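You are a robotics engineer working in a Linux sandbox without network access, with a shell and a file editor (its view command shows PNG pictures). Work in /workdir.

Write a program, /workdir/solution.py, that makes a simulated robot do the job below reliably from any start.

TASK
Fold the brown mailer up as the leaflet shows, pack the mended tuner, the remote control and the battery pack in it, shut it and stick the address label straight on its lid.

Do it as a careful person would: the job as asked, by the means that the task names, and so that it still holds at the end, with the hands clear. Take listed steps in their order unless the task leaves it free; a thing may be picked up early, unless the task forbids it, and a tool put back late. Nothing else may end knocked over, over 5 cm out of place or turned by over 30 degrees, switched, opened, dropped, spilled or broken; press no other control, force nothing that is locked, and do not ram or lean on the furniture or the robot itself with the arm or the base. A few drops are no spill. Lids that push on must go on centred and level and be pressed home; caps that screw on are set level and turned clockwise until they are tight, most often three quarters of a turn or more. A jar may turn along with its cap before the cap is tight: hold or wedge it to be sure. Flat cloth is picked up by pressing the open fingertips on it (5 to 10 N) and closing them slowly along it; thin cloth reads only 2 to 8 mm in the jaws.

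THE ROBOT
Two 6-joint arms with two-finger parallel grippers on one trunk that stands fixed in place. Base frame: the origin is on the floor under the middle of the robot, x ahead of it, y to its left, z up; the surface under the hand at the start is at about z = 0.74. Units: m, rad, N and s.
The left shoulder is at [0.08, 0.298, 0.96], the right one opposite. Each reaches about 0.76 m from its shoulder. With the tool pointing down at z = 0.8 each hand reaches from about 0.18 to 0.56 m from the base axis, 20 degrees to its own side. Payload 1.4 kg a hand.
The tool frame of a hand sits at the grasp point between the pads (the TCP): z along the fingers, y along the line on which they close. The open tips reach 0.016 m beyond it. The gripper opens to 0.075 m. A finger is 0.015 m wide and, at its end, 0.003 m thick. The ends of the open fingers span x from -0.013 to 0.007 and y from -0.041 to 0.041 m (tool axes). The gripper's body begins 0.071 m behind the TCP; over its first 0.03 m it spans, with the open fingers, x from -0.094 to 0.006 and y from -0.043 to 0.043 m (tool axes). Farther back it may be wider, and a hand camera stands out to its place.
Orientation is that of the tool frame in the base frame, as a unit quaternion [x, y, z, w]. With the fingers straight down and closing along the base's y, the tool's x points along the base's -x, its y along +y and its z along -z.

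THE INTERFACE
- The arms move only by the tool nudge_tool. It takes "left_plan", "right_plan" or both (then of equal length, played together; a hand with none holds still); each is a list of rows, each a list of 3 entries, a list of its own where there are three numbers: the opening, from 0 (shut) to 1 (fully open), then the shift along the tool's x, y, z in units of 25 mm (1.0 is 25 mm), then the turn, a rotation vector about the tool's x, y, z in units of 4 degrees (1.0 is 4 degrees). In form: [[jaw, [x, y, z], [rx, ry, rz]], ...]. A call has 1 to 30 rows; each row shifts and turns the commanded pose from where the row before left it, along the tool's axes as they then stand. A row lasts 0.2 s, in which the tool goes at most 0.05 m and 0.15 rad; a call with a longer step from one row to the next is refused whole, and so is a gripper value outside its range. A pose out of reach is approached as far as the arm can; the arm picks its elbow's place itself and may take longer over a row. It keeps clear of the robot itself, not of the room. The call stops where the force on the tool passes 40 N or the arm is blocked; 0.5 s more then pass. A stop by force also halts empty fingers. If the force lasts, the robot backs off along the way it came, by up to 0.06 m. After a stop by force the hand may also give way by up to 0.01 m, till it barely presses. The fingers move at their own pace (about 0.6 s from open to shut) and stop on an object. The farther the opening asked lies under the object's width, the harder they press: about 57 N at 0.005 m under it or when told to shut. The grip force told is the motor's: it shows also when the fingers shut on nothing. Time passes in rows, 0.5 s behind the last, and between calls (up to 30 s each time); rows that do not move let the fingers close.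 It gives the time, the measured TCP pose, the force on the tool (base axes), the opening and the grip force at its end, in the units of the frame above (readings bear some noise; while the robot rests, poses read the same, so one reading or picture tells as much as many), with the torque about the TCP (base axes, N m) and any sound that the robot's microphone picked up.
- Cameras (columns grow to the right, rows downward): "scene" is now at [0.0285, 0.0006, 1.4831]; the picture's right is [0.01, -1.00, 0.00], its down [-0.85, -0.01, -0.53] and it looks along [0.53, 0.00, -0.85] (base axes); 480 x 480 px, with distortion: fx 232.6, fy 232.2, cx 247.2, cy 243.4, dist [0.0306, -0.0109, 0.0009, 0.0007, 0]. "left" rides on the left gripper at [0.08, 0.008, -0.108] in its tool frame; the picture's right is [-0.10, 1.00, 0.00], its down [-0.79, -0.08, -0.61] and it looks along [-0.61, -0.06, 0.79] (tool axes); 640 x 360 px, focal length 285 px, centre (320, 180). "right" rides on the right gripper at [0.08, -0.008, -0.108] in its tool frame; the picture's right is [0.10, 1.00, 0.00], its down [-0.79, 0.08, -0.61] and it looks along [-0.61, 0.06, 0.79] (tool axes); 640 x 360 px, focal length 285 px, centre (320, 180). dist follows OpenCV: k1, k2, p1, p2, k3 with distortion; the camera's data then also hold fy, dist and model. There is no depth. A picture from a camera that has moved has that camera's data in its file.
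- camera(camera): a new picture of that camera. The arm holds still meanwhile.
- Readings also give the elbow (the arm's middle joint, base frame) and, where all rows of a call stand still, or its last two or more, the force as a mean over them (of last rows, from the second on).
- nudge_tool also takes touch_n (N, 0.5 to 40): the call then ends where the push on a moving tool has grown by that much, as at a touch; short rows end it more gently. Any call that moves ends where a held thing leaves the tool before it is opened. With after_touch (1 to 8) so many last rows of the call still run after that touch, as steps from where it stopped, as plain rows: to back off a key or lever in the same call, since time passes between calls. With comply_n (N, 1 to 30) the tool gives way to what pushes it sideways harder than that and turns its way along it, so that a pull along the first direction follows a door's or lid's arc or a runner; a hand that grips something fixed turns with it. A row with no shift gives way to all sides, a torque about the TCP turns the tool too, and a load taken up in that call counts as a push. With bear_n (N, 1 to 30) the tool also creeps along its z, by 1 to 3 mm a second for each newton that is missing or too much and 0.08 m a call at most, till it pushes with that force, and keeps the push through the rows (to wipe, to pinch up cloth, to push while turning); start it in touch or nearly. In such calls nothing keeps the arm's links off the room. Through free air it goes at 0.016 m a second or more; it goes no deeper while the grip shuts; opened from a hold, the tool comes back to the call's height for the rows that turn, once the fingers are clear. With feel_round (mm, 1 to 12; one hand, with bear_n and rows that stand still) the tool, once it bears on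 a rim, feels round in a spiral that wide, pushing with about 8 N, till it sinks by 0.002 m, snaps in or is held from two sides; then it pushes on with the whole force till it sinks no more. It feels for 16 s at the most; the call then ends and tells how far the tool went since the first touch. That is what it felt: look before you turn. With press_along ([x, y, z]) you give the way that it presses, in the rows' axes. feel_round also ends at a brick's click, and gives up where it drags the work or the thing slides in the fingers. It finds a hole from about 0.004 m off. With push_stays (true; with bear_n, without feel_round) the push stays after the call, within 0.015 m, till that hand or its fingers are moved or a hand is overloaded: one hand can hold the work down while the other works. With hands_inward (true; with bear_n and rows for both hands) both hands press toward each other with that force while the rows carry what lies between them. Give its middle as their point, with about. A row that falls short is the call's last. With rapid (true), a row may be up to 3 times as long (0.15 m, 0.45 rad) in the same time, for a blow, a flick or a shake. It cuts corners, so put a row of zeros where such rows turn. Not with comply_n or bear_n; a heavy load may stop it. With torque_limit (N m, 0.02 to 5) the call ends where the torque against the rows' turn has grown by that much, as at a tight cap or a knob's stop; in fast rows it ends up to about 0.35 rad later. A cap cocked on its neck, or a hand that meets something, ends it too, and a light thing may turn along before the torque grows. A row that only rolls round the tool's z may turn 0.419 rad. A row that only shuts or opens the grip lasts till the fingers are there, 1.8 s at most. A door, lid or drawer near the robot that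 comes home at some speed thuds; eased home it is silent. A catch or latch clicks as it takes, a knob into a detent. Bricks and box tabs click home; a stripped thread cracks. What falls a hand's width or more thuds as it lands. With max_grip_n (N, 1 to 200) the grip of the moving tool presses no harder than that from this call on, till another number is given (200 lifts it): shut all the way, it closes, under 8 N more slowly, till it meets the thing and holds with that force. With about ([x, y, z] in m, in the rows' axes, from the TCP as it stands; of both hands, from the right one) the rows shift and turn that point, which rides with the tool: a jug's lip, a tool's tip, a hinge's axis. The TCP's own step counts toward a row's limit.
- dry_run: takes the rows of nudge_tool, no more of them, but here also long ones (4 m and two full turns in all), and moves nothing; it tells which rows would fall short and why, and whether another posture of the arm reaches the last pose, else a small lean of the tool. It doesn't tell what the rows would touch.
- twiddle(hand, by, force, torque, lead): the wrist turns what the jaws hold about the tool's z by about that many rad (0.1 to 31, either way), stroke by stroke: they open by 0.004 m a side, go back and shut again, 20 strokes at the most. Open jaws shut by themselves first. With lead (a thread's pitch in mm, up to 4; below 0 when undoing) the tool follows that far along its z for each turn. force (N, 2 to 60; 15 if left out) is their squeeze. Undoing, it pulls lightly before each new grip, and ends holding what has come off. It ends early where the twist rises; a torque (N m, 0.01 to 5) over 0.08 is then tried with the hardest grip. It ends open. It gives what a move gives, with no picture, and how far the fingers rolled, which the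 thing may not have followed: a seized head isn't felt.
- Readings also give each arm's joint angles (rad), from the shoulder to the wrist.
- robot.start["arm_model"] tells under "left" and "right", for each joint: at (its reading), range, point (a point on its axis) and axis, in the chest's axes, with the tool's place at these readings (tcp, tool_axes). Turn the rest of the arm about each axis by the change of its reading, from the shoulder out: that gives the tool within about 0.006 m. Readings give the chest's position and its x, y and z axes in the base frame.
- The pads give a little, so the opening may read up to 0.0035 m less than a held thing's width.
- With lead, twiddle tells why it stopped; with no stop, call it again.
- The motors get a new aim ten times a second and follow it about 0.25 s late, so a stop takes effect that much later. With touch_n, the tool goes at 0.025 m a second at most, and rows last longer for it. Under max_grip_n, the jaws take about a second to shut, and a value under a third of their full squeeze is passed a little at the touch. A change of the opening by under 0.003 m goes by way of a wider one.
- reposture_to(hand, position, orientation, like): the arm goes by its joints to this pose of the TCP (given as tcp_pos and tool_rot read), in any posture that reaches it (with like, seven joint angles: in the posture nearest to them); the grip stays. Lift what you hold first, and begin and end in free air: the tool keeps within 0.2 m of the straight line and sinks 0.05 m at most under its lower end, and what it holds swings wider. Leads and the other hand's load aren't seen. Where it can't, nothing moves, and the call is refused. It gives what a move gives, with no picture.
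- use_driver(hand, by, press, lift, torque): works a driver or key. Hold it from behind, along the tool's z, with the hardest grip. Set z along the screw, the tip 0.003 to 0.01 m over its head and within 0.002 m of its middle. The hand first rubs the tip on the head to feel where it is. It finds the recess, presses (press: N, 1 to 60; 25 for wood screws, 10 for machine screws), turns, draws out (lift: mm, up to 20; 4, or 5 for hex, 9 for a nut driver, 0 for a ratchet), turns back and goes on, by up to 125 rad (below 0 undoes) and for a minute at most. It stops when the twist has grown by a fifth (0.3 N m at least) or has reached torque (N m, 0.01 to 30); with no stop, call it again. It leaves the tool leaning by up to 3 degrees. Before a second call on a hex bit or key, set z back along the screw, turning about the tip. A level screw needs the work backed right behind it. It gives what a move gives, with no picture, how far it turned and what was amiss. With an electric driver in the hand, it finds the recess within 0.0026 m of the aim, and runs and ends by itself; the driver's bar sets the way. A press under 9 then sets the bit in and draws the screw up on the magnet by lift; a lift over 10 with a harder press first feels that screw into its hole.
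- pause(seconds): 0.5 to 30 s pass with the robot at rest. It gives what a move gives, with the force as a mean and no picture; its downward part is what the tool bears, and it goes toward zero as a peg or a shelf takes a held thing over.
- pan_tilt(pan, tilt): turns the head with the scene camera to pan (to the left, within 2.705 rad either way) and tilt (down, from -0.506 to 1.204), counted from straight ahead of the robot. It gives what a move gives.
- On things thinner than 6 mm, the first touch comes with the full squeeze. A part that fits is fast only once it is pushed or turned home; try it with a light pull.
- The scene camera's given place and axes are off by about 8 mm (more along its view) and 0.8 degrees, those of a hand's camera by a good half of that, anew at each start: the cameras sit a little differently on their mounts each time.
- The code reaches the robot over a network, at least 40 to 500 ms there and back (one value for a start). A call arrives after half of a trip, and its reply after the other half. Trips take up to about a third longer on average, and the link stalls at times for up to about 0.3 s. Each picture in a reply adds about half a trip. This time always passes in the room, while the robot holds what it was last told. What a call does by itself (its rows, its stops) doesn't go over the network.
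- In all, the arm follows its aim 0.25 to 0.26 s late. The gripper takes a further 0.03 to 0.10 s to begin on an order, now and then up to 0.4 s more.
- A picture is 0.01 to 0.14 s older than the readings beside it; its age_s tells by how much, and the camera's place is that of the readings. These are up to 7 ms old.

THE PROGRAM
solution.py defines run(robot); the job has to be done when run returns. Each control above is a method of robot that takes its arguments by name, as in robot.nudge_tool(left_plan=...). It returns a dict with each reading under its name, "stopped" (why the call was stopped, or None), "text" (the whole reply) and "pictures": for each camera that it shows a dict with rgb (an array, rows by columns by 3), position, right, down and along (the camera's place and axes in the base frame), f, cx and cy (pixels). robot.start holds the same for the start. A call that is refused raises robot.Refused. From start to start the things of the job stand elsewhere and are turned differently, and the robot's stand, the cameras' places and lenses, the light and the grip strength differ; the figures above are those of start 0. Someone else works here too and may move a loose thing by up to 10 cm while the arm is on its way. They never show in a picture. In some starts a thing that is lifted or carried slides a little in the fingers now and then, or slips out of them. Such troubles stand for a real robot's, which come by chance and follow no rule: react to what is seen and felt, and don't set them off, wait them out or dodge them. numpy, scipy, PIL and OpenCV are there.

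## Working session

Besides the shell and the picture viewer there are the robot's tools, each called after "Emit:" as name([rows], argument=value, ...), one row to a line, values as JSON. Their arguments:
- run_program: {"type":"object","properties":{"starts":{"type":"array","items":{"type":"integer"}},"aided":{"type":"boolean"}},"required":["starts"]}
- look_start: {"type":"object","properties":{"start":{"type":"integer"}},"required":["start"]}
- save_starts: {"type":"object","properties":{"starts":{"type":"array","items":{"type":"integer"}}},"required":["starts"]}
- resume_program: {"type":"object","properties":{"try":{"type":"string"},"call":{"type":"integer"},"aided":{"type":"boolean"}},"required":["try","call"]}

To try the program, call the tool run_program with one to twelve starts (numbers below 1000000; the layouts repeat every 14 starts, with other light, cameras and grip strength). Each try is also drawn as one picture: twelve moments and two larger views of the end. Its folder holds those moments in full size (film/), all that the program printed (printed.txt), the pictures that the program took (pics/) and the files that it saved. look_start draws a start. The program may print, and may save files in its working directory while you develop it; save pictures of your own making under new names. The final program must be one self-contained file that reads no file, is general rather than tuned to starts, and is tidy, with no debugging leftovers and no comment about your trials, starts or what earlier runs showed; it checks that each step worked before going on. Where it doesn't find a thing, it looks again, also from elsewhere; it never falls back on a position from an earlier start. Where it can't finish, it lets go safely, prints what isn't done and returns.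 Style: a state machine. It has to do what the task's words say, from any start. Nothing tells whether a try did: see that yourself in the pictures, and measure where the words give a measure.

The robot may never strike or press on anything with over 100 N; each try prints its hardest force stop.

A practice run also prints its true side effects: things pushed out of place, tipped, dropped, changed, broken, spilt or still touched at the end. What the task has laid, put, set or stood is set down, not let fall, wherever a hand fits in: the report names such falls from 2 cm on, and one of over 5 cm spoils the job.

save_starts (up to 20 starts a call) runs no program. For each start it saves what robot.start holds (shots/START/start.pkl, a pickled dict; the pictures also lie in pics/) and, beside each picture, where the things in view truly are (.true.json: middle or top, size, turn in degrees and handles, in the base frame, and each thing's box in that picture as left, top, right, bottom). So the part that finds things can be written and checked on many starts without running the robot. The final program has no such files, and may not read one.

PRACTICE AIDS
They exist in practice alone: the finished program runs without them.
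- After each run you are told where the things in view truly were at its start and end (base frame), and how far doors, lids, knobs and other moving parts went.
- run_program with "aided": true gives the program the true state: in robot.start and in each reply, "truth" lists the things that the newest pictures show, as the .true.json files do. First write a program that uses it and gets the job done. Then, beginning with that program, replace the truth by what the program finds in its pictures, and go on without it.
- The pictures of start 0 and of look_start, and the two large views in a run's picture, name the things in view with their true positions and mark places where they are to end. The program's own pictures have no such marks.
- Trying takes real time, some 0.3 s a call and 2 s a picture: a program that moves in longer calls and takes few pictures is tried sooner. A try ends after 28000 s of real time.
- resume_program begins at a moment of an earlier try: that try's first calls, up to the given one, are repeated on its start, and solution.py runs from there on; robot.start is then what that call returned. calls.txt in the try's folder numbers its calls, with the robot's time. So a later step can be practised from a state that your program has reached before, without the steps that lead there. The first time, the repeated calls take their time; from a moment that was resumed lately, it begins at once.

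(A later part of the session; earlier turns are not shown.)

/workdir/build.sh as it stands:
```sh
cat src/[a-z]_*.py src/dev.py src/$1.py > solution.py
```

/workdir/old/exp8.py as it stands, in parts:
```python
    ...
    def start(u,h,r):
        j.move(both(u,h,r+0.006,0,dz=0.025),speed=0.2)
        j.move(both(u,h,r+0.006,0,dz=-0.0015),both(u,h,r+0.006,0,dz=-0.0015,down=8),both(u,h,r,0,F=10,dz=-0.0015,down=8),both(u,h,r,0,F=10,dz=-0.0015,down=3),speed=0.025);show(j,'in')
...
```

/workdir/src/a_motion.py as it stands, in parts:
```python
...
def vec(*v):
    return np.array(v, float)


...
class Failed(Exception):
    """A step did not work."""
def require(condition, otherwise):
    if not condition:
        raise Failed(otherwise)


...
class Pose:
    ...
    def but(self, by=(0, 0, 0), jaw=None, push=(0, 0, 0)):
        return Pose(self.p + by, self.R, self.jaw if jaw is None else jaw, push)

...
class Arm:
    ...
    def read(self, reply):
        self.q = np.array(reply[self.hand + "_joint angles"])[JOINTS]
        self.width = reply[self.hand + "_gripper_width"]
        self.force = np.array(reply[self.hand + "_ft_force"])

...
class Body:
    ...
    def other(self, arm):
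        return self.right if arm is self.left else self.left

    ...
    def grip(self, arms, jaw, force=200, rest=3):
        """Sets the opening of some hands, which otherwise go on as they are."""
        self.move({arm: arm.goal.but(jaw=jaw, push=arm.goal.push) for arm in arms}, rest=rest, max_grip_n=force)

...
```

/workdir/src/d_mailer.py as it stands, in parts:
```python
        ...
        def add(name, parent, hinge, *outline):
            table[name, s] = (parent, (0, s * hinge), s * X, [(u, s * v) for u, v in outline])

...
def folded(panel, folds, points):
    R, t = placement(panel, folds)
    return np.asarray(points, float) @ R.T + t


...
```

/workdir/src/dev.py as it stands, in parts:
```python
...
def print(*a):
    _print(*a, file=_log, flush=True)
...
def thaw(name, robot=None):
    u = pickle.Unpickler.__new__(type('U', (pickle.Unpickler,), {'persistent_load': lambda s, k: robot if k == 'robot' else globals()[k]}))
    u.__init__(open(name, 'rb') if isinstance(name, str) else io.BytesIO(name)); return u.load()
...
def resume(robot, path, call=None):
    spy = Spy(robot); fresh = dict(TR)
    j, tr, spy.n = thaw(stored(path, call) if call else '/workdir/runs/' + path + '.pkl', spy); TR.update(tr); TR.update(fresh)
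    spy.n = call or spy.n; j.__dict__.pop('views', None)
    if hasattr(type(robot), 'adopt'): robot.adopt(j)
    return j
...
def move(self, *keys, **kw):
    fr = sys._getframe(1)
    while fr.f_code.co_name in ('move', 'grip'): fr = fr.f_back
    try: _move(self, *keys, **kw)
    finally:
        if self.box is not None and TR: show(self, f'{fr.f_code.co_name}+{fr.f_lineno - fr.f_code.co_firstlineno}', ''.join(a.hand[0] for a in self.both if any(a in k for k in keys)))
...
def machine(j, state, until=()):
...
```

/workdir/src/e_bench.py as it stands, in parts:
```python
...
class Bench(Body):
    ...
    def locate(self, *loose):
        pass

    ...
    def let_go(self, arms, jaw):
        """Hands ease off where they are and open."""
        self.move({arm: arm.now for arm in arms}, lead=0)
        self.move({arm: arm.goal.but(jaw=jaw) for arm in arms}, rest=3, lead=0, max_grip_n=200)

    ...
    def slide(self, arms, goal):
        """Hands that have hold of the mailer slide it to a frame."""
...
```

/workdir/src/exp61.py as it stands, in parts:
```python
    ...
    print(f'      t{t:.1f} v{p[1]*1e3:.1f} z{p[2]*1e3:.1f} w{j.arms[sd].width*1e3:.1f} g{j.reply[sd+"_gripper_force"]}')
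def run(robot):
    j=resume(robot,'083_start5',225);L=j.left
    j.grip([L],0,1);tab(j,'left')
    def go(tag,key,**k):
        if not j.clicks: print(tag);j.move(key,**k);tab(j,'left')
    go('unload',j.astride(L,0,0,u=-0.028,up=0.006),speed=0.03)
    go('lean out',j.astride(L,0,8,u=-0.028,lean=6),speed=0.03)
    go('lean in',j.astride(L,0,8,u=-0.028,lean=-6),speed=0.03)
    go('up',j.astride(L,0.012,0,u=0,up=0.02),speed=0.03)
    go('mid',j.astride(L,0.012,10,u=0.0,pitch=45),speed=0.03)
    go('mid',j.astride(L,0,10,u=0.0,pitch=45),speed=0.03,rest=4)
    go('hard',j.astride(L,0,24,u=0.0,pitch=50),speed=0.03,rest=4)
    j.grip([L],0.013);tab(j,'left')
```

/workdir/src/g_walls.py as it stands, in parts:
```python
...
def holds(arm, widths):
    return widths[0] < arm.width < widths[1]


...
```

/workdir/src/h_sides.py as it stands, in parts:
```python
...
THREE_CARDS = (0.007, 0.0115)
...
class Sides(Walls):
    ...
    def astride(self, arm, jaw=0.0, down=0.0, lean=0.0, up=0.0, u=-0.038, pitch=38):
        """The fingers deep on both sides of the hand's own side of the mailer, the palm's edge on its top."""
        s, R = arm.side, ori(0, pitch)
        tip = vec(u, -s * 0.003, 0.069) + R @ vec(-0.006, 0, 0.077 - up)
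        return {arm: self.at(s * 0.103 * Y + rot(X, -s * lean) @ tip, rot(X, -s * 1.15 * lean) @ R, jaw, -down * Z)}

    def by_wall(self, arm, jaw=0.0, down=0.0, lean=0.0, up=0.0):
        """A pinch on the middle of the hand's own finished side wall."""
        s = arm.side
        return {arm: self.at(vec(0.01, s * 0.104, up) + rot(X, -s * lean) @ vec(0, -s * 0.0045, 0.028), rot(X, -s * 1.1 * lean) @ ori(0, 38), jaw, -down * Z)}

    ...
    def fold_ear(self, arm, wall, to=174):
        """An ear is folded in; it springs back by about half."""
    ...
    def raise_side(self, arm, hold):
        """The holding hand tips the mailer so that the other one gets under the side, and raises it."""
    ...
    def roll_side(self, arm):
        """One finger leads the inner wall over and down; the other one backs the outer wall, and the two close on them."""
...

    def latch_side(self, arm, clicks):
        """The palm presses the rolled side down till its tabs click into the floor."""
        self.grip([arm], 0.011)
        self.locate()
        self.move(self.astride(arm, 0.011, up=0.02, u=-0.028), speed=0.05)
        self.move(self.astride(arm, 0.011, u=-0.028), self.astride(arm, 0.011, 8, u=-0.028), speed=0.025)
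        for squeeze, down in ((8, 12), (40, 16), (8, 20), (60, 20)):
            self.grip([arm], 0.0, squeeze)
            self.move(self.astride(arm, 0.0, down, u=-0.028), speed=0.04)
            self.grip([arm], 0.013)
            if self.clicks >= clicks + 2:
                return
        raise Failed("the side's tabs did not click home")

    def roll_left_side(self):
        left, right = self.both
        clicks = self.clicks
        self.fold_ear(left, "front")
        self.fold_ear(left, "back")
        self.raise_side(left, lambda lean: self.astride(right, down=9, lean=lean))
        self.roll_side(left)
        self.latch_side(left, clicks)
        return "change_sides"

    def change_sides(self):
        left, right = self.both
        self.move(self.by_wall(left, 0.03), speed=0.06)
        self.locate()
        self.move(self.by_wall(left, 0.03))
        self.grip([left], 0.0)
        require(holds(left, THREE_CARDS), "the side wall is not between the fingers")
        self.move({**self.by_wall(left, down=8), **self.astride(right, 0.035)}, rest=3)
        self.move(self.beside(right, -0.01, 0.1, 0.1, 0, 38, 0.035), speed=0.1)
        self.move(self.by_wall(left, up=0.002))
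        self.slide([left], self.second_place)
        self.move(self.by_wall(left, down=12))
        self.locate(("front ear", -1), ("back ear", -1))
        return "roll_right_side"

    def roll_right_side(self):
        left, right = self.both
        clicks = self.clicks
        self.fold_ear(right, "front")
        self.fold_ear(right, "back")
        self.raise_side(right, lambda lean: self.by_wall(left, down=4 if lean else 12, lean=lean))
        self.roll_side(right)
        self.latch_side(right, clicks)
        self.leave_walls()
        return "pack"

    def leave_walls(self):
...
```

```bash
cd /workdir; cat lib.py; cat lg.sh ends.sh; for r in 084 085 086; do echo == $r; cat runs/${r}_*/log.txt | grep -v '^#' | paste -sd' ' | sed 's/  */ /g' | cut -c1-1500; done; tail -8 runs/086_*/log.txt
```

```text
"""offline access to the program's code: from lib import *"""
import os,sys
os.makedirs('/tmp/lib',exist_ok=True); _d=os.getcwd(); os.chdir('/tmp/lib')
import glob as _g
_src=''.join(open(f).read() for f in sorted(_g.glob('/workdir/src/[a-z]_*.py'))+['/workdir/src/dev.py'])
exec(compile(_src,'src','exec')); os.chdir(_d); print=_print
def save(img,name='/workdir/v/a.png'):
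    if os.path.exists(name): os.remove(name)
    cv2.imwrite(name,np.ascontiguousarray(img[...,::-1]) if img.ndim==3 else img)
def grid(ims,cols):
    h=max(i.shape[0] for i in ims);w=max(i.shape[1] for i in ims);rows=-(-len(ims)//cols)
    o=np.zeros((rows*h,cols*w,3),np.uint8)
    for k,i in enumerate(ims):
        if i.ndim==2:i=np.dstack([i]*3)
        o[k//cols*h:k//cols*h+i.shape[0],k%cols*w:k%cols*w+i.shape[1]]=i
    return o
import json
def shot(n):
    st=pickle.load(open(f'/workdir/shots/{n}/start.pkl','rb'));T={}
    for c in ['scene','left','right']:
        for t in json.load(open(f'/workdir/shots/{n}/pics/000_{c}.true.json'))['things']: T[t['name']]=t
    t=T['brown mailer'];return st,T,Frame([*t['centre'][:2],0.74],t['yaw']+90)
def topview(v,B,us,vs,step,z=0.0):
    u,w=np.meshgrid(np.arange(us[1],us[0],-step),np.arange(vs[1],vs[0],-step),indexing='ij')
    return v.warp(B.out(np.stack([u,w,np.full_like(u,z)],-1))).copy()
def looks(run):
    f=open(f'/workdir/runs/{run}/looks.pkl','rb')
    while f.peek(1): yield pickle.load(f)
#!/bin/bash
# lg.sh FROM [TO] [starts...] : part of the last run's logs
n=${RUN:-$(ls -d /workdir/runs/* | tail -1 | xargs basename | cut -d_ -f1)}; a=$1; b=${2:-ZZZ}; shift; shift
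for r in $( [ $# -gt 0 ] && for s in "$@"; do echo /workdir/runs/${n}_start$s; done || ls -d /workdir/runs/${n}_*); do echo "== $(basename $r)"; sed -n "/$a/,/$b/p" $r/log.txt | cut -c1-200; done
#!/bin/bash
n=${RUN:-$(ls -d /workdir/runs/* | tail -1 | xargs basename | cut -d_ -f1)}
for r in /workdir/runs/${n}_*; do echo "== $(basename $r): $(grep '^## [a-z]' $r/log.txt | tail -1)"; tail -${1:-8} $r/log.txt | cut -c1-200; done
== 084
 t69.2 v95.3 z3.8 w11.0 g2.1 t69.2 v95.3 z3.8 w11.0 g1.8 !! stopped in row 4 (left hand): the held thing left the tool; the commanded pose is now the measured one t69.0 v96.2 z3.8 w9.9 g1.5 t69.6 v96.2 z3.7 w9.9 g2.0 !! stopped in row 3 (left hand): the held thing left the tool; the commanded pose is now the measured one !! stopped in row 2 (left hand): the held thing left the tool; the commanded pose is now the measured one t68.9 v94.8 z3.9 w10.1 g17.2 t69.5 v92.4 z3.9 w12.8 g1.1
== 085
 t69.4 v96.7 z3.8 w9.0 g17.9 t69.4 v96.7 z3.8 w9.0 g17.9 t69.4 v96.7 z3.8 w9.0 g17.5 t69.3 v96.7 z3.8 w9.3 g5.7 t69.3 v96.7 z3.8 w8.7 g27.3 t69.3 v96.7 z3.8 w9.3 g5.4 t70.4 v89.9 z3.9 w14.2 g15.9
== 086
 t69.2 v95.5 z3.8 w11.0 g1.5 unload t69.0 v95.2 z3.8 w11.0 g1.4 lean out t69.2 v94.9 z3.8 w12.2 g4.9 lean in t69.3 v94.8 z3.8 w17.7 g8.0 up !! stopped in row 8 (left hand): the held thing left the tool; the commanded pose is now the measured one t65.4 v93.2 z4.3 w12.5 g0.5 mid t69.9 v93.2 z3.8 w12.2 g0.3 mid t69.6 v96.7 z3.7 w9.0 g23.7 hard t79.3 v96.8 z2.7 w8.7 g23.3 !! heard: click, click t91.1 v96.8 z1.3 w12.8 g0.2
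#239 go+1: (435,-36)y6 li=110 | le(-24,0,2)F(-8,2,29)w9.0
      t69.6 v96.7 z3.7 w9.0 g23.7
hard
#241 go+1: (436,-35)y6 lt=79 li=101 | le(-29,1,-3)F(1,-4,26)w8.7
      t79.3 v96.8 z2.7 w8.7 g23.3
   !! heard: click, click
#243 run+12: (435,-35)y6 lt=91 li=89 | le(-23,1,0)F(-3,0,18)w12.8
      t91.1 v96.8 z1.3 w12.8 g0.2
```

```bash
cd /workdir; cat > /tmp/t.py <<'E'
import sys; sys.path.insert(0,'/workdir')
from lib import *
for run in ['080_start6','081_start6','081_start9','083_start9','083_start0','083_start5','083_start12','085_start5','086_start5']:
    f=open(f'/workdir/runs/{run}/cks.pkl','rb'); last={}; print(run); done=set()
    while f.peek(1):
        n,b=pickle.load(f); j,tr,_=thaw(b)
        for sd in ('left','right'):
            g=lambda k: tr.get(f'brown mailer {k}',{}).get('now',0)
            o,t,i=[g(f'{sd} {k}') for k in('outer wall','wall top','inner wall')]
            if t+i<140 or last.get(sd)==(o,t,i) or sd in done: continue
            last[sd]=(o,t,i)
            if t>88 and t+i>175: done.add(sd)
            p=folded(('inner',1),{('outer',1):o,('top',1):t,('inner',1):i},(0,0.257,0.0015))
            print(f' {n} {sd[0]} o{o:.1f} t{t:.1f} v{p[1]*1e3:.2f} z{p[2]*1e3:.1f} w{j.arms[sd].width*1e3:.1f} g{j.reply[sd+"_gripper_force"]:.0f} Fz{j.arms[sd].force[2]:.0f} F{g("front wall"):.1f} B{g("back wall"):.1f} fe{g(sd+" front ear"):.1f} be{g(sd+" back ear"):.1f}')
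E
python3 /tmp/t.py
```

```text
080_start6
 216 l o90.4 t71.1 v87.92 z4.0 w13.4 g19 Fz7 F86.3 B86.8 fe91.7 be90.9
 217 l o90.3 t69.3 v96.72 z3.7 w8.8 g33 Fz6 F86.3 B86.8 fe90.0 be90.9
 218 l o90.4 t70.2 v89.23 z4.0 w12.7 g14 Fz5 F86.3 B86.8 fe90.6 be90.9
 222 l o90.3 t69.1 v91.59 z3.9 w12.0 g9 Fz7 F86.3 B86.8 fe90.0 be90.9
 223 l o89.9 t69.4 v94.80 z3.8 w10.9 g2 Fz5 F86.4 B86.7 fe89.6 be90.9
 224 l o89.9 t69.5 v94.93 z3.8 w10.8 g3 Fz26 F86.3 B86.7 fe89.6 be90.9
 225 l o89.8 t80.2 v96.79 z2.6 w9.0 g18 Fz25 F86.3 B86.7 fe89.6 be90.9
 226 l o89.8 t80.4 v96.78 z2.5 w9.0 g19 Fz27 F86.3 B86.7 fe89.6 be90.9
 227 l o89.6 t90.3 v95.53 z1.4 w12.7 g0 Fz27 F86.4 B86.7 fe89.5 be90.9
 274 r o90.4 t68.7 v91.98 z3.9 w12.2 g9 Fz3 F84.8 B86.7 fe91.1 be84.8
 275 r o90.3 t68.2 v96.77 z3.9 w9.0 g38 Fz4 F84.7 B86.7 fe90.0 be84.8
 276 r o90.3 t68.9 v91.60 z3.9 w12.3 g7 Fz4 F84.7 B86.7 fe90.1 be84.8
 280 r o90.3 t68.8 v91.86 z3.9 w12.0 g6 Fz4 F84.7 B86.6 fe90.1 be84.8
 281 r o90.3 t68.9 v93.78 z3.8 w11.7 g3 Fz20 F84.7 B86.6 fe90.2 be84.8
 282 r o90.3 t82.6 v96.74 z2.2 w8.8 g28 Fz20 F84.7 B86.5 fe89.9 be84.8
 283 r o90.3 t82.7 v96.86 z2.2 w8.8 g27 Fz24 F84.7 B86.5 fe89.9 be84.8
 284 r o89.6 t86.2 v95.55 z1.9 w12.7 g0 Fz21 F84.7 B86.5 fe89.5 be84.8
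 285 r o89.6 t89.7 v95.66 z1.5 w40.0 g0 Fz-2 F84.7 B86.5 fe89.5 be84.8
081_start6
 213 l o90.4 t70.1 v89.23 z4.0 w12.5 g18 Fz6 F91.0 B89.5 fe91.9 be91.1
 214 l o90.3 t75.5 v96.76 z3.0 w9.0 g33 Fz3 F91.0 B89.5 fe90.0 be91.1
 215 l o89.8 t76.8 v96.10 z3.0 w10.8 g0 Fz2 F91.0 B89.5 fe89.6 be91.1
 219 l o89.7 t82.8 v95.59 z2.3 w10.9 g1 Fz-3 F91.0 B89.5 fe89.6 be91.1
 220 l o89.7 t84.8 v95.82 z2.0 w10.7 g0 Fz18 F91.0 B89.5 fe89.6 be91.1
 221 l o90.2 t85.6 v96.70 z1.9 w9.1 g21 Fz17 F91.0 B89.5 fe89.8 be91.1
 223 l o89.6 t89.1 v95.66 z1.6 w12.7 g0 Fz21 F91.0 B89.5 fe89.6 be91.1
 279 r o90.4 t70.6 v88.96 z3.9 w13.5 g18 Fz5 F86.2 B88.6 fe91.6 be90.4
 280 r o90.3 t69.1 v96.73 z3.8 w8.8 g39 Fz5 F86.2 B88.6 fe90.0 be90.4
 281 r o90.3 t68.7 v92.37 z3.9 w12.0 g6 Fz3 F86.2 B88.6 fe90.0 be90.4
 285 r o90.3 t68.7 v92.50 z3.9 w12.1 g6 Fz4 F86.1 B88.6 fe90.0 be90.4
 286 r o90.0 t69.3 v94.03 z3.8 w11.7 g4 Fz19 F86.1 B88.6 fe90.1 be90.4
 287 r o90.3 t84.5 v96.84 z2.0 w8.8 g39 Fz21 F86.1 B88.6 fe90.0 be90.4
 289 r o89.6 t88.4 v95.53 z1.6 w12.6 g0 Fz22 F86.1 B88.6 fe89.5 be90.4
081_start9
 201 l o89.6 t67.5 v88.23 z4.6 w14.5 g1 Fz1 F91.0 B91.1 fe89.6 be90.4
 202 l o90.3 t68.7 v94.43 z3.8 w11.5 g1 Fz5 F90.9 B91.1 fe90.0 be90.4
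 203 l o90.3 t66.6 v96.71 z4.0 w9.2 g35 Fz9 F90.9 B91.1 fe90.0 be90.4
 204 l o90.3 t66.7 v96.32 z4.0 w10.3 g3 Fz5 F90.9 B91.1 fe90.3 be90.4
 208 l o90.0 t67.0 v95.16 z4.0 w10.7 g1 Fz-2 F90.9 B91.0 fe89.6 be90.4
 209 l o90.3 t68.7 v95.33 z3.8 w11.1 g2 Fz25 F90.8 B90.9 fe90.0 be90.4
 210 l o90.1 t81.1 v96.76 z2.4 w9.5 g9 Fz24 F90.8 B90.9 fe89.7 be90.4
 211 l o90.2 t81.1 v96.76 z2.4 w9.5 g10 Fz27 F90.8 B90.9 fe89.8 be90.4
 212 l o89.7 t92.0 v95.53 z1.2 w13.4 g0 Fz28 F90.8 B90.9 fe89.8 be90.4
 268 r o89.7 t70.3 v90.92 z3.9 w14.3 g0 Fz-1 F84.8 B90.6 fe89.6 be89.6
 269 r o90.3 t68.7 v93.53 z3.9 w11.5 g5 Fz2 F84.8 B90.6 fe90.3 be90.0
 270 r o90.3 t68.7 v96.75 z3.8 w9.2 g35 Fz4 F84.8 B90.6 fe90.0 be90.0
 271 r o90.3 t68.7 v94.43 z3.8 w11.3 g8 Fz4 F84.8 B90.6 fe90.3 be90.0
 275 r o89.7 t69.6 v89.80 z4.1 w14.3 g2 Fz-3 F84.8 B89.8 fe89.6 be90.0
 276 r o90.3 t68.7 v93.14 z3.9 w11.5 g6 Fz5 F84.8 B89.8 fe90.3 be90.0
 277 r o90.3 t68.8 v94.81 z3.8 w11.1 g3 Fz4 F84.8 B89.8 fe90.3 be90.0
 278 r o89.9 t69.4 v94.93 z3.8 w10.9 g3 Fz19 F84.8 B89.8 fe89.7 be90.0
 279 r o89.9 t80.0 v96.79 z2.6 w9.2 g10 Fz18 F84.8 B89.8 fe89.6 be90.0
 280 r o89.7 t80.0 v96.79 z2.6 w9.2 g10 Fz21 F84.8 B89.8 fe89.6 be90.0
 281 r o89.6 t91.0 v95.66 z1.3 w13.2 g0 Fz20 F84.8 B89.8 fe89.6 be90.0
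083_start9
 218 l o90.4 t70.4 v88.97 z4.0 w13.0 g18 Fz9 F88.5 B88.9 fe91.1 be90.5
 219 l o90.3 t72.3 v96.74 z3.4 w8.8 g44 Fz9 F88.0 B88.3 fe90.0 be90.5
 220 l o89.9 t69.3 v95.06 z3.8 w10.9 g0 Fz1 F88.0 B88.3 fe89.6 be90.5
 224 l o90.3 t68.8 v93.65 z3.8 w11.5 g3 Fz2 F88.0 B88.4 fe90.0 be90.5
 225 l o90.3 t69.0 v94.03 z3.8 w11.5 g3 Fz27 F88.0 B88.4 fe90.0 be90.5
 226 l o90.3 t69.0 v94.42 z3.8 w10.7 g19 Fz28 F88.0 B88.4 fe90.4 be90.5
 227 l o90.3 t68.9 v94.55 z3.8 w10.5 g18 Fz29 F88.0 B88.4 fe90.4 be90.5
 228 l o89.9 t70.1 v94.65 z3.7 w13.4 g1 Fz28 F88.0 B88.4 fe89.6 be90.5
 229 l o90.3 t74.0 v96.81 z3.2 w8.6 g37 Fz27 F88.0 B88.4 fe89.9 be90.5
 230 l o90.3 t74.7 v96.79 z3.1 w8.6 g37 Fz29 F88.0 B88.4 fe89.9 be90.5
 231 l o89.6 t91.9 v95.66 z1.2 w12.6 g0 Fz30 F88.0 B88.4 fe89.6 be90.5
 287 r o89.6 t71.8 v88.57 z4.0 w14.5 g2 Fz-0 F84.7 B88.3 fe89.5 be89.6
 288 r o90.3 t69.5 v90.54 z3.9 w12.4 g15 Fz3 F84.7 B88.3 fe90.3 be90.3
 289 r o90.3 t71.9 v96.75 z3.4 w9.0 g35 Fz2 F84.7 B88.3 fe90.0 be90.0
 290 r o89.8 t69.4 v93.91 z3.8 w11.3 g2 Fz3 F84.7 B88.3 fe89.7 be89.6
 294 r o90.3 t68.7 v93.27 z3.9 w12.0 g4 Fz4 F84.8 B88.1 fe90.0 be89.6
 295 r o89.9 t69.5 v94.28 z3.8 w11.5 g2 Fz16 F84.8 B88.1 fe89.6 be89.6
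 296 r o90.1 t74.0 v96.81 z3.2 w9.2 g12 Fz14 F84.8 B88.1 fe89.7 be89.6
 297 r o90.0 t77.7 v96.84 z2.8 w8.8 g32 Fz19 F84.8 B88.1 fe89.6 be89.6
 298 r o89.6 t82.4 v95.46 z2.3 w12.6 g0 Fz18 F84.8 B88.1 fe89.5 be89.6
 299 r o89.6 t82.7 v95.59 z2.3 w12.8 g0 Fz3 F84.8 B88.1 fe89.5 be89.6
083_start0
 307 l o89.7 t66.4 v89.94 z4.5 w14.0 g2 Fz-0 F82.5 B89.3 fe89.7 be90.1
 308 l o90.2 t64.2 v93.87 z4.3 w11.2 g2 Fz4 F82.7 B89.3 fe90.2 be90.1
 309 l o90.3 t63.8 v96.72 z4.3 w9.0 g37 Fz4 F82.7 B89.3 fe90.0 be90.1
 310 l o90.1 t62.7 v93.83 z4.5 w11.2 g3 Fz0 F82.7 B89.3 fe90.0 be90.1
 314 l o90.1 t63.1 v94.96 z4.4 w10.9 g0 Fz-2 F82.7 B89.3 fe89.9 be90.1
 315 l o90.0 t68.6 v95.35 z3.9 w10.9 g1 Fz24 F83.0 B89.3 fe89.6 be90.1
 316 l o90.0 t69.4 v96.73 z3.8 w9.2 g7 Fz23 F83.1 B89.3 fe89.6 be90.1
 317 l o90.0 t69.7 v96.72 z3.7 w9.2 g7 Fz26 F83.1 B89.3 fe89.6 be90.1
 318 l o90.3 t69.7 v90.79 z3.9 w13.7 g11 Fz28 F83.1 B89.3 fe90.9 be90.1
 319 l o90.2 t69.7 v96.71 z3.7 w8.7 g33 Fz25 F83.1 B89.3 fe90.0 be90.1
 321 l o89.9 t69.6 v95.05 z3.8 w12.6 g1 Fz27 F83.2 B89.3 fe89.6 be90.1
 322 l o90.4 t68.8 v95.19 z3.8 w10.6 g7 Fz28 F83.2 B89.3 fe90.5 be90.1
 324 l o90.3 t69.6 v90.54 z3.9 w13.7 g13 Fz28 F83.2 B89.3 fe91.0 be90.1
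 325 l o90.1 t70.3 v96.82 z3.6 w8.7 g29 Fz27 F83.3 B89.3 fe89.7 be90.1
 327 l o89.8 t69.7 v95.31 z3.8 w12.6 g0 Fz28 F83.3 B89.3 fe89.6 be90.1
083_start5
 218 l o90.3 t68.1 v95.74 z3.9 w11.0 g1 Fz-0 F91.1 B90.6 fe90.0 be89.0
 219 l o90.3 t67.3 v96.68 z4.0 w9.0 g38 Fz1 F91.1 B90.6 fe89.9 be89.0
 220 l o90.3 t67.0 v95.28 z4.0 w11.0 g1 Fz-1 F91.1 B90.6 fe90.0 be89.0
 224 l o90.1 t65.7 v95.09 z4.2 w10.7 g1 Fz-3 F91.1 B90.6 fe89.7 be89.0
 225 l o90.0 t68.8 v95.34 z3.8 w11.0 g2 Fz20 F91.2 B90.7 fe89.7 be89.0
 226 l o90.0 t69.1 v96.87 z3.8 w8.7 g32 Fz21 F91.1 B90.7 fe89.6 be89.0
 227 l o90.0 t69.0 v96.87 z3.8 w8.7 g32 Fz26 F91.1 B90.7 fe89.6 be89.0
 228 l o89.8 t69.5 v92.75 z3.9 w12.8 g1 Fz24 F91.1 B90.7 fe89.6 be89.0
 229 l o90.0 t69.4 v96.86 z3.8 w8.7 g39 Fz26 F91.1 B90.7 fe89.6 be89.0
 231 l o89.8 t69.5 v92.88 z3.9 w12.5 g0 Fz28 F91.1 B90.7 fe89.6 be89.0
 232 l o90.0 t70.0 v96.70 z3.7 w9.3 g4 Fz27 F91.1 B90.7 fe89.6 be89.0
 234 l o90.2 t69.9 v90.53 z3.9 w13.9 g11 Fz29 F91.0 B90.7 fe90.0 be89.0
 235 l o90.2 t69.9 v96.70 z3.7 w8.7 g37 Fz27 F91.0 B90.7 fe89.8 be89.0
 236 l o90.2 t70.0 v96.83 z3.7 w8.7 g38 Fz27 F91.0 B90.7 fe89.8 be89.0
 237 l o89.9 t69.7 v95.31 z3.8 w13.6 g0 Fz28 F91.0 B90.7 fe89.6 be89.0
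083_start12
 235 l o90.5 t43.7 v87.56 z6.9 w13.6 g15 Fz4 F89.9 B91.3 fe90.2 be90.1
 236 l o90.4 t56.0 v96.65 z5.1 w8.6 g37 Fz-1 F89.9 B91.2 fe90.0 be90.1
 237 l o90.4 t53.7 v92.82 z5.4 w11.4 g5 Fz2 F89.9 B91.2 fe90.1 be90.1
 241 l o90.4 t55.4 v93.86 z5.2 w11.2 g3 Fz-0 F89.9 B91.2 fe90.1 be90.1
 242 l o90.3 t57.5 v94.76 z5.0 w11.0 g2 Fz4 F89.9 B91.2 fe90.0 be90.1
 243 l o90.3 t59.5 v95.02 z4.8 w10.8 g0 Fz21 F89.5 B91.1 fe89.9 be90.1
 244 l o90.3 t62.8 v96.77 z4.4 w9.0 g8 Fz21 F88.2 B91.1 fe89.9 be90.1
 245 l o90.2 t64.8 v96.67 z4.2 w9.2 g8 Fz25 F88.1 B91.1 fe89.8 be90.1
 246 l o89.8 t70.6 v90.39 z3.9 w14.3 g11 Fz26 F88.0 B91.1 fe89.6 be90.1
 247 l o90.0 t69.3 v96.86 z3.8 w8.8 g36 Fz26 F88.0 B91.1 fe89.6 be90.1
 249 l o89.8 t69.4 v92.49 z3.9 w12.8 g1 Fz27 F88.0 B91.1 fe89.6 be90.1
 250 l o89.8 t69.5 v93.13 z3.9 w12.1 g6 Fz29 F87.9 B91.1 fe89.6 be90.1
 251 l o89.8 t69.5 v93.26 z3.9 w11.9 g5 Fz28 F87.9 B91.1 fe89.6 be90.1
 252 l o89.8 t69.6 v93.26 z3.9 w13.2 g3 Fz29 F87.8 B91.1 fe89.6 be90.1
 253 l o90.3 t70.5 v96.80 z3.6 w8.6 g50 Fz28 F87.5 B91.1 fe89.9 be90.1
 254 l o90.2 t70.6 v96.80 z3.6 w8.6 g50 Fz28 F87.5 B91.1 fe89.8 be90.1
 255 l o90.1 t69.4 v95.31 z3.8 w12.8 g2 Fz29 F87.4 B91.1 fe90.1 be90.1
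085_start5
 226 l o89.9 t69.2 v95.45 z3.8 w11.0 g2 Fz25 F91.1 B90.7 fe89.6 be89.0
 227 l o90.0 t69.4 v96.73 z3.8 w9.0 g18 Fz26 F91.1 B90.7 fe89.6 be89.0
 233 l o90.0 t69.3 v96.73 z3.8 w9.3 g6 Fz26 F91.1 B90.7 fe89.6 be89.0
 239 l o90.1 t70.4 v89.88 z3.9 w14.2 g16 Fz26 F91.0 B90.7 fe89.8 be89.0
086_start5
 226 l o89.9 t69.2 v95.45 z3.8 w11.0 g2 Fz21 F91.1 B90.7 fe89.6 be89.0
 228 l o89.9 t69.0 v95.21 z3.8 w11.0 g1 Fz3 F91.1 B90.7 fe89.6 be89.0
 230 l o89.9 t69.2 v94.94 z3.8 w12.2 g5 Fz13 F91.1 B90.7 fe89.6 be89.0
 232 l o89.9 t69.3 v94.81 z3.8 w17.7 g8 Fz19 F91.1 B90.7 fe89.6 be89.0
 234 l o89.9 t66.2 v94.43 z4.2 w12.2 g6 Fz-0 F91.1 B90.7 fe89.6 be89.0
 235 l o90.0 t65.4 v93.18 z4.3 w12.5 g0 Fz-4 F91.1 B90.7 fe89.6 be89.0
 237 l o89.8 t70.0 v93.24 z3.8 w12.2 g0 Fz28 F91.1 B90.7 fe89.6 be89.0
 239 l o90.0 t69.6 v96.72 z3.7 w9.0 g24 Fz29 F91.1 B90.7 fe89.6 be89.0
 241 l o89.8 t79.2 v96.81 z2.7 w8.7 g23 Fz26 F91.1 B90.7 fe89.6 be89.0
 243 l o89.7 t91.1 v96.81 z1.3 w12.8 g0 Fz18 F91.0 B90.7 fe89.6 be89.0
```

```bash
cd /workdir; cat runs/084_*/log.txt | cut -c1-150
```

```text
#226 run+3: (434,-36)y6 F=91 lfe=90 rfe=92 lbe=90 rbe=92 lo=90 lt=69 li=110 ro=2 | le(-11,-2,6)F(-6,2,20)w11.0
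      t69.2 v95.3 z3.8 w11.0 g2.1
#228 run+3: (434,-36)y6  | le(-11,-2,6)F(-5,2,21)w11.0
      t69.2 v95.3 z3.8 w11.0 g1.8
   !! stopped in row 4 (left hand): the held thing left the tool; the commanded pose is now the measured one
#231 run+3: (435,-36)y6  | le(-11,-1,6)F(-4,0,19)w9.9
      t69.0 v96.2 z3.8 w9.9 g1.5
#233 run+3: (435,-36)y6  | le(-10,-1,6)F(-4,-1,22)w9.9
      t69.6 v96.2 z3.7 w9.9 g2.0
   !! stopped in row 3 (left hand): the held thing left the tool; the commanded pose is now the measured one
   !! stopped in row 2 (left hand): the held thing left the tool; the commanded pose is now the measured one
#237 run+3: (436,-36)y6  | le(-9,-2,6)F(-6,2,19)w10.1
      t68.9 v94.8 z3.9 w10.1 g17.2
#239 run+5: (436,-36)y6 li=107 | le(-8,-3,6)F(-5,1,22)w12.8
      t69.5 v92.4 z3.9 w12.8 g1.1
```

```bash
cd /workdir; python3 - <<'E'
s=open('src/h_sides.py').read()
a=s.index('    def latch_side'); b=s.index('    def roll_left_side')
s=s[:a]+'''    def latch_side(self, arm, clicks):
        """The palm presses the rolled side down till its tabs click into the floor. The other hand lets go, so that the walls can settle."""
        self.grip([arm], 0.011)
        self.locate()
        self.move(self.astride(arm, 0.011, up=0.02, u=-0.028), speed=0.05)
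        self.move(self.astride(arm, 0.011, u=-0.028), self.astride(arm, 0.011, 9, u=-0.028), speed=0.025)
        self.leave_wall(self.other(arm))
        for down in (12, 15, 18, 21):
            self.grip([arm], 0.0, 40)
            self.grip([arm], 0.013)
            self.move(self.astride(arm, 0.013, down, u=-0.028), speed=0.04)
            if self.clicks >= clicks + 2:
                self.move(self.astride(arm, 0.013, u=-0.028, up=0.004), speed=0.05)
                return
        raise Failed("the side's tabs did not click home")

    def leave_wall(self, arm):
        self.let_go([arm], 0.04)
        self.move({arm: arm.goal.but(self.box.R @ vec(-0.025, 0, 0.085))}, speed=0.08)

'''+s[b:]
a=s.index('    def change_sides'); 
s=s[:a]+'''    def change_sides(self):
        left = self.left
        self.grip([left], 0.04)
        self.move(self.by_wall(left, 0.04), speed=0.06)
        self.locate()
        self.move(self.by_wall(left, 0.03))
        self.grip([left], 0.0)
        require(holds(left, THREE_CARDS), "the side wall is not between the fingers")
        self.move(self.by_wall(left, up=0.002))
        self.slide([left], self.second_place)
        self.move(self.by_wall(left, down=12))
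        self.locate(("front ear", -1), ("back ear", -1))
        return "roll_right_side"

    def roll_right_side(self):
        left, right = self.both
        clicks = self.clicks
        self.fold_ear(right, "front")
        self.fold_ear(right, "back")
        self.raise_side(right, lambda lean: self.by_wall(left, down=4 if lean else 12, lean=lean))
        self.roll_side(right)
        self.latch_side(right, clicks)
        self.leave_wall(right)
        self.locate()
        return "pack"
'''
open('src/h_sides.py','w').write(s)
open('src/exp62.py','w').write('''def run(robot):
    t=robot.start['t']
    for path,call in (('083_start5',219),('083_start0',309),('083_start12',236)):
        j=resume(robot,path,call)
        if abs(j.reply['t']-t)<0.3: break
    try: j.latch_side(j.left,0)
    except Failed as e: print('FAILED',e); return
    machine(j,'change_sides',('pack',))
''')
E
bash build.sh exp62
```

```text
(no output)
```

Emit:
resume_program(try="083_start5", call=219, aided=true)

```text
start 5: the program ran to its end; ended at 408 s after 84 calls; force stops 0; side effects: none; picture: runs/087_start5/film.png
truly, at the start (base frame, m): brown mailer middle [0.38, 0.066, 0.742], turned -75.0 degrees; mended tuner middle [0.548, 0.339, 0.749], turned -13.0 degrees; brown mailer inside top [0.384, 0.067, 0.743], turned -75.0 degrees; remote control middle [0.345, 0.345, 0.748], turned -88.0 degrees; battery pack middle [0.688, 0.307, 0.748], turned -116.0 degrees; address label middle [0.344, -0.385, 0.815], turned -93.0 degrees; brown mailer left inner wall middle [0.323, 0.277, 0.742], turned to -0.0 degrees (shut 90.0, open 0.0); brown mailer left wall top middle [0.334, 0.239, 0.742], turned to -0.0 degrees (shut 90.0, open 0.0);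 brown mailer left outer wall middle [0.344, 0.201, 0.742], turned to 0.1 degrees (shut 90.0, open 0.0); brown mailer left back ear middle [0.443, 0.216, 0.742], turned to 0.0 degrees (shut 90.0, open 0.0); brown mailer right front ear middle [0.318, -0.085, 0.742], turned to 0.0 degrees (shut 90.0, open 0.0); brown mailer front wall middle [0.283, 0.039, 0.741], turned to 0.0 degrees (shut 90.0, open 0.0); brown mailer left front ear middle [0.251, 0.164, 0.741], turned to -0.0 degrees (shut 90.0, open 0.0); brown mailer right outer wall middle [0.417, -0.07, 0.742], turned to 0.0 degrees (shut 90.0, open 0.0); brown mailer left lid wing middle [0.542, 0.233, 0.741], turned to 0.0 degrees (shut 90.0, open 0.0); brown mailer right wall top middle [0.427, -0.108, 0.742], turned to -0.0 degrees (shut 90.0, open 0.0)
truly, at the end (base frame, m): brown mailer middle [0.436, 0.052, 0.741], turned -89.0 degrees; mended tuner middle [0.548, 0.339, 0.749], turned -13.0 degrees; brown mailer inside top [0.44, 0.052, 0.743], turned -89.0 degrees; remote control middle [0.345, 0.345, 0.748], turned -88.0 degrees; battery pack middle [0.688, 0.307, 0.748], turned -116.0 degrees; address label middle [0.344, -0.385, 0.815], turned -93.0 degrees; brown mailer right wall top middle [0.437, -0.049, 0.815], turned to 83.6 degrees (shut 90.0, open 0.0); brown mailer left wall top middle [0.434, 0.152, 0.815], turned to 78.5 degrees (shut 90.0, open 0.0); brown mailer right front ear middle [0.398, -0.049, 0.78], turned to 89.5 degrees (shut 90.0, open 0.0); brown mailer right inner wall middle [0.437, -0.045, 0.779], turned to 95.8 degrees (shut 90.0, open 0.0); brown mailer right outer wall middle [0.437, -0.052, 0.778], turned to 89.6 degrees (shut 90.0, open 0.0); brown mailer left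 front ear middle [0.395, 0.151, 0.78], turned to 89.5 degrees (shut 90.0, open 0.0); brown mailer left inner wall middle [0.434, 0.148, 0.78], turned to 100.8 degrees (shut 90.0, open 0.0); brown mailer left outer wall middle [0.434, 0.155, 0.778], turned to 89.7 degrees (shut 90.0, open 0.0); brown mailer right back ear middle [0.476, -0.048, 0.779], turned to 89.5 degrees (shut 90.0, open 0.0); brown mailer left back ear middle [0.473, 0.152, 0.779], turned to 89.5 degrees (shut 90.0, open 0.0)
truly, parts that move: brown mailer left inner wall turns from 90 (shut) to 0 (open) degrees: -0 at the start, -0.5 to 114.7 on the way, 100.8 at the end; brown mailer left wall top turns from 90 (shut) to 0 (open) degrees: -0 at the start, -0.3 to 80.1 on the way, 78.5 at the end; brown mailer left outer wall turns from 90 (shut) to 0 (open) degrees: 0.1 at the start, -0 to 90.3 on the way, 89.7 at the end; brown mailer left back ear turns from 90 (shut) to 0 (open) degrees: 0 at the start, -5.4 to 170.2 on the way, 89.5 at the end; brown mailer right front ear turns from 90 (shut) to 0 (open) degrees: 0 at the start, 0 to 172 on the way, 89.5 at the end; brown mailer front wall turns from 90 (shut) to 0 (open) degrees: 0 at the start, 0 to 92 on the way, 83.9 at the end; brown mailer left front ear turns from 90 (shut) to 0 (open) degrees: -0 at the start, -0 to 172 on the way, 89.5 at the end; brown mailer right outer wall turns from 90 (shut) to 0 (open) degrees: 0 at the start, 0 to 91.5 on the way, 89.6 at the end
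```

Emit:
resume_program(try="083_start0", call=309, aided=true)

```text
start 0: the program ran to its end; ended at 530 s after 90 calls; force stops 0; side effects: none; picture: runs/088_start0/film.png
truly, at the start (base frame, m): brown mailer middle [0.385, 0.107, 0.741], turned -63.0 degrees; mended tuner middle [0.776, 0.331, 0.749], turned -32.0 degrees; brown mailer inside top [0.389, 0.109, 0.743], turned -63.0 degrees; remote control middle [0.377, 0.381, 0.748], turned -113.0 degrees; battery pack middle [0.595, 0.393, 0.748], turned 91.0 degrees; address label middle [0.394, -0.341, 0.815], turned -92.0 degrees; brown mailer left wall top middle [0.304, 0.268, 0.741], turned to 0.0 degrees (shut 90.0, open 0.0); brown mailer left inner wall middle [0.286, 0.303, 0.741], turned to 0.0 degrees (shut 90.0, open 0.0); brown mailer left outer wall middle [0.322, 0.232, 0.741], turned to 0.0 degrees (shut 90.0, open 0.0); brown mailer front wall middle [0.296, 0.062, 0.741], turned to 0.0 degrees (shut 90.0, open 0.0); brown mailer left front ear middle [0.239, 0.177, 0.741], turned to -0.0 degrees (shut 90.0, open 0.0); brown mailer right front ear middle [0.355, -0.052, 0.741], turned to -0.0 degrees (shut 90.0, open 0.0); brown mailer left back ear middle [0.416, 0.267, 0.741], turned to 0.0 degrees (shut 90.0, open 0.0); brown mailer right outer wall middle [0.449, -0.018, 0.741], turned to -0.0 degrees (shut 90.0, open 0.0); brown mailer right wall top middle [0.467, -0.053, 0.741], turned to 0.0 degrees (shut 90.0, open 0.0); brown mailer back wall middle [0.475, 0.153, 0.741], turned to -0.0 degrees (shut 90.0, open 0.0)
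truly, at the end (base frame, m): brown mailer middle [0.432, 0.086, 0.741], turned -91.0 degrees; mended tuner middle [0.776, 0.331, 0.749], turned -32.0 degrees; brown mailer inside top [0.436, 0.086, 0.743], turned -91.0 degrees; remote control middle [0.377, 0.381, 0.748], turned -113.0 degrees; battery pack middle [0.595, 0.393, 0.748], turned 91.0 degrees; address label middle [0.394, -0.341, 0.815], turned -92.0 degrees; brown mailer right wall top middle [0.431, -0.014, 0.815], turned to 83.8 degrees (shut 90.0, open 0.0); brown mailer left wall top middle [0.434, 0.186, 0.815], turned to 80.9 degrees (shut 90.0, open 0.0); brown mailer right inner wall middle [0.431, -0.01, 0.779], turned to 95.6 degrees (shut 90.0, open 0.0); brown mailer right outer wall middle [0.431, -0.017, 0.778], turned to 89.6 degrees (shut 90.0, open 0.0); brown mailer left front ear middle [0.395, 0.187, 0.78], turned to 89.5 degrees (shut 90.0, open 0.0); brown mailer right front ear middle [0.392, -0.013, 0.78], turned to 89.6 degrees (shut 90.0, open 0.0); brown mailer left inner wall middle [0.434, 0.182, 0.78], turned to 98.5 degrees (shut 90.0, open 0.0); brown mailer left outer wall middle [0.434, 0.19, 0.778], turned to 89.6 degrees (shut 90.0, open 0.0); brown mailer right back ear middle [0.469, -0.015, 0.779], turned to 89.5 degrees (shut 90.0, open 0.0); brown mailer right lid wing middle [0.514, -0.035, 0.876], turned to 0.3 degrees (shut 90.0, open 0.0)
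truly, parts that move: brown mailer left wall top turns from 90 (shut) to 0 (open) degrees: 0 at the start, -0.3 to 98.5 on the way, 80.9 at the end; brown mailer left inner wall turns from 90 (shut) to 0 (open) degrees: 0 at the start, -7.1 to 110.9 on the way, 98.5 at the end; brown mailer left outer wall turns from 90 (shut) to 0 (open) degrees: 0 at the start, -0.6 to 90.4 on the way, 89.6 at the end; brown mailer front wall turns from 90 (shut) to 0 (open) degrees: 0 at the start, 0 to 92.1 on the way, 84 at the end; brown mailer left front ear turns from 90 (shut) to 0 (open) degrees: -0 at the start, -0 to 172 on the way, 89.5 at the end; brown mailer right front ear turns from 90 (shut) to 0 (open) degrees: -0 at the start, -0 to 172 on the way, 89.6 at the end; brown mailer left back ear turns from 90 (shut) to 0 (open) degrees: 0 at the start, -5.3 to 172 on the way, 89.5 at the end; brown mailer right outer wall turns from 90 (shut) to 0 (open) degrees: -0 at the start, -0.3 to 90.7 on the way, 89.6 at the end
```

Emit:
resume_program(try="083_start12", call=236, aided=true)

```text
start 12: the program ran to its end; ended at 449 s after 93 calls; force stops 0; side effects: none; picture: runs/089_start12/film.png
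truly, at the start (base frame, m): brown mailer middle [0.362, -0.005, 0.741], turned -93.0 degrees; mended tuner middle [0.496, 0.295, 0.749], turned -1.0 degrees; brown mailer inside top [0.366, -0.006, 0.743], turned -93.0 degrees; remote control middle [0.332, 0.303, 0.748], turned -89.0 degrees; battery pack middle [0.663, 0.245, 0.748], turned -66.0 degrees; address label middle [0.358, -0.433, 0.815], turned -68.0 degrees; brown mailer left inner wall middle [0.374, 0.213, 0.741], turned to 0.0 degrees (shut 90.0, open 0.0); brown mailer left wall top middle [0.372, 0.174, 0.741], turned to 0.0 degrees (shut 90.0, open 0.0); brown mailer right outer wall middle [0.354, -0.145, 0.741], turned to 0.0 degrees (shut 90.0, open 0.0); brown mailer right front ear middle [0.256, -0.129, 0.741], turned to -0.0 degrees (shut 90.0, open 0.0); brown mailer left outer wall middle [0.37, 0.134, 0.741], turned to 0.0 degrees (shut 90.0, open 0.0); brown mailer right wall top middle [0.352, -0.185, 0.741], turned to 0.0 degrees (shut 90.0, open 0.0); brown mailer front wall middle [0.262, 0.0, 0.741], turned to 0.0 degrees (shut 90.0, open 0.0); brown mailer left front ear middle [0.27, 0.129, 0.741], turned to -0.0 degrees (shut 90.0, open 0.0); brown mailer right inner wall middle [0.35, -0.224, 0.741], turned to 0.0 degrees (shut 90.0, open 0.0); brown mailer right back ear middle [0.454, -0.14, 0.741], turned to 0.0 degrees (shut 90.0, open 0.0)
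truly, at the end (base frame, m): brown mailer middle [0.425, 0.033, 0.741], turned -92.0 degrees; mended tuner middle [0.496, 0.295, 0.749], turned -1.0 degrees; brown mailer inside top [0.429, 0.033, 0.743], turned -92.0 degrees; remote control middle [0.332, 0.303, 0.748], turned -89.0 degrees; battery pack middle [0.663, 0.245, 0.748], turned -66.0 degrees; address label middle [0.358, -0.433, 0.815], turned -68.0 degrees; brown mailer right wall top middle [0.421, -0.067, 0.815], turned to 84.0 degrees (shut 90.0, open 0.0); brown mailer left wall top middle [0.428, 0.133, 0.815], turned to 77.9 degrees (shut 90.0, open 0.0); brown mailer right front ear middle [0.382, -0.065, 0.78], turned to 89.6 degrees (shut 90.0, open 0.0); brown mailer right inner wall middle [0.421, -0.063, 0.779], turned to 95.4 degrees (shut 90.0, open 0.0); brown mailer right outer wall middle [0.421, -0.07, 0.778], turned to 89.6 degrees (shut 90.0, open 0.0); brown mailer left front ear middle [0.39, 0.135, 0.78], turned to 89.5 degrees (shut 90.0, open 0.0); brown mailer left inner wall middle [0.428, 0.13, 0.78], turned to 101.4 degrees (shut 90.0, open 0.0); brown mailer left outer wall middle [0.429, 0.137, 0.778], turned to 89.7 degrees (shut 90.0, open 0.0); brown mailer right back ear middle [0.46, -0.068, 0.779], turned to 89.5 degrees (shut 90.0, open 0.0); brown mailer right lid wing middle [0.499, -0.089, 0.876], turned to 0.0 degrees (shut 90.0, open 0.0)
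truly, parts that move: brown mailer left inner wall turns from 90 (shut) to 0 (open) degrees: 0 at the start, -0.6 to 127.9 on the way, 101.4 at the end; brown mailer left wall top turns from 90 (shut) to 0 (open) degrees: 0 at the start, -0.8 to 80.1 on the way, 77.9 at the end; brown mailer right outer wall turns from 90 (shut) to 0 (open) degrees: 0 at the start, -0.1 to 91.6 on the way, 89.6 at the end; brown mailer right front ear turns from 90 (shut) to 0 (open) degrees: -0 at the start, -0 to 172 on the way, 89.6 at the end; brown mailer left outer wall turns from 90 (shut) to 0 (open) degrees: 0 at the start, -0.2 to 90.5 on the way, 89.7 at the end; brown mailer right wall top turns from 90 (shut) to 0 (open) degrees: 0 at the start, -0.7 to 84.7 on the way, 84 at the end; brown mailer front wall turns from 90 (shut) to 0 (open) degrees: 0 at the start, 0 to 92.1 on the way, 83.9 at the end; brown mailer left front ear turns from 90 (shut) to 0 (open) degrees: -0 at the start, -0 to 172 on the way, 89.5 at the end
```

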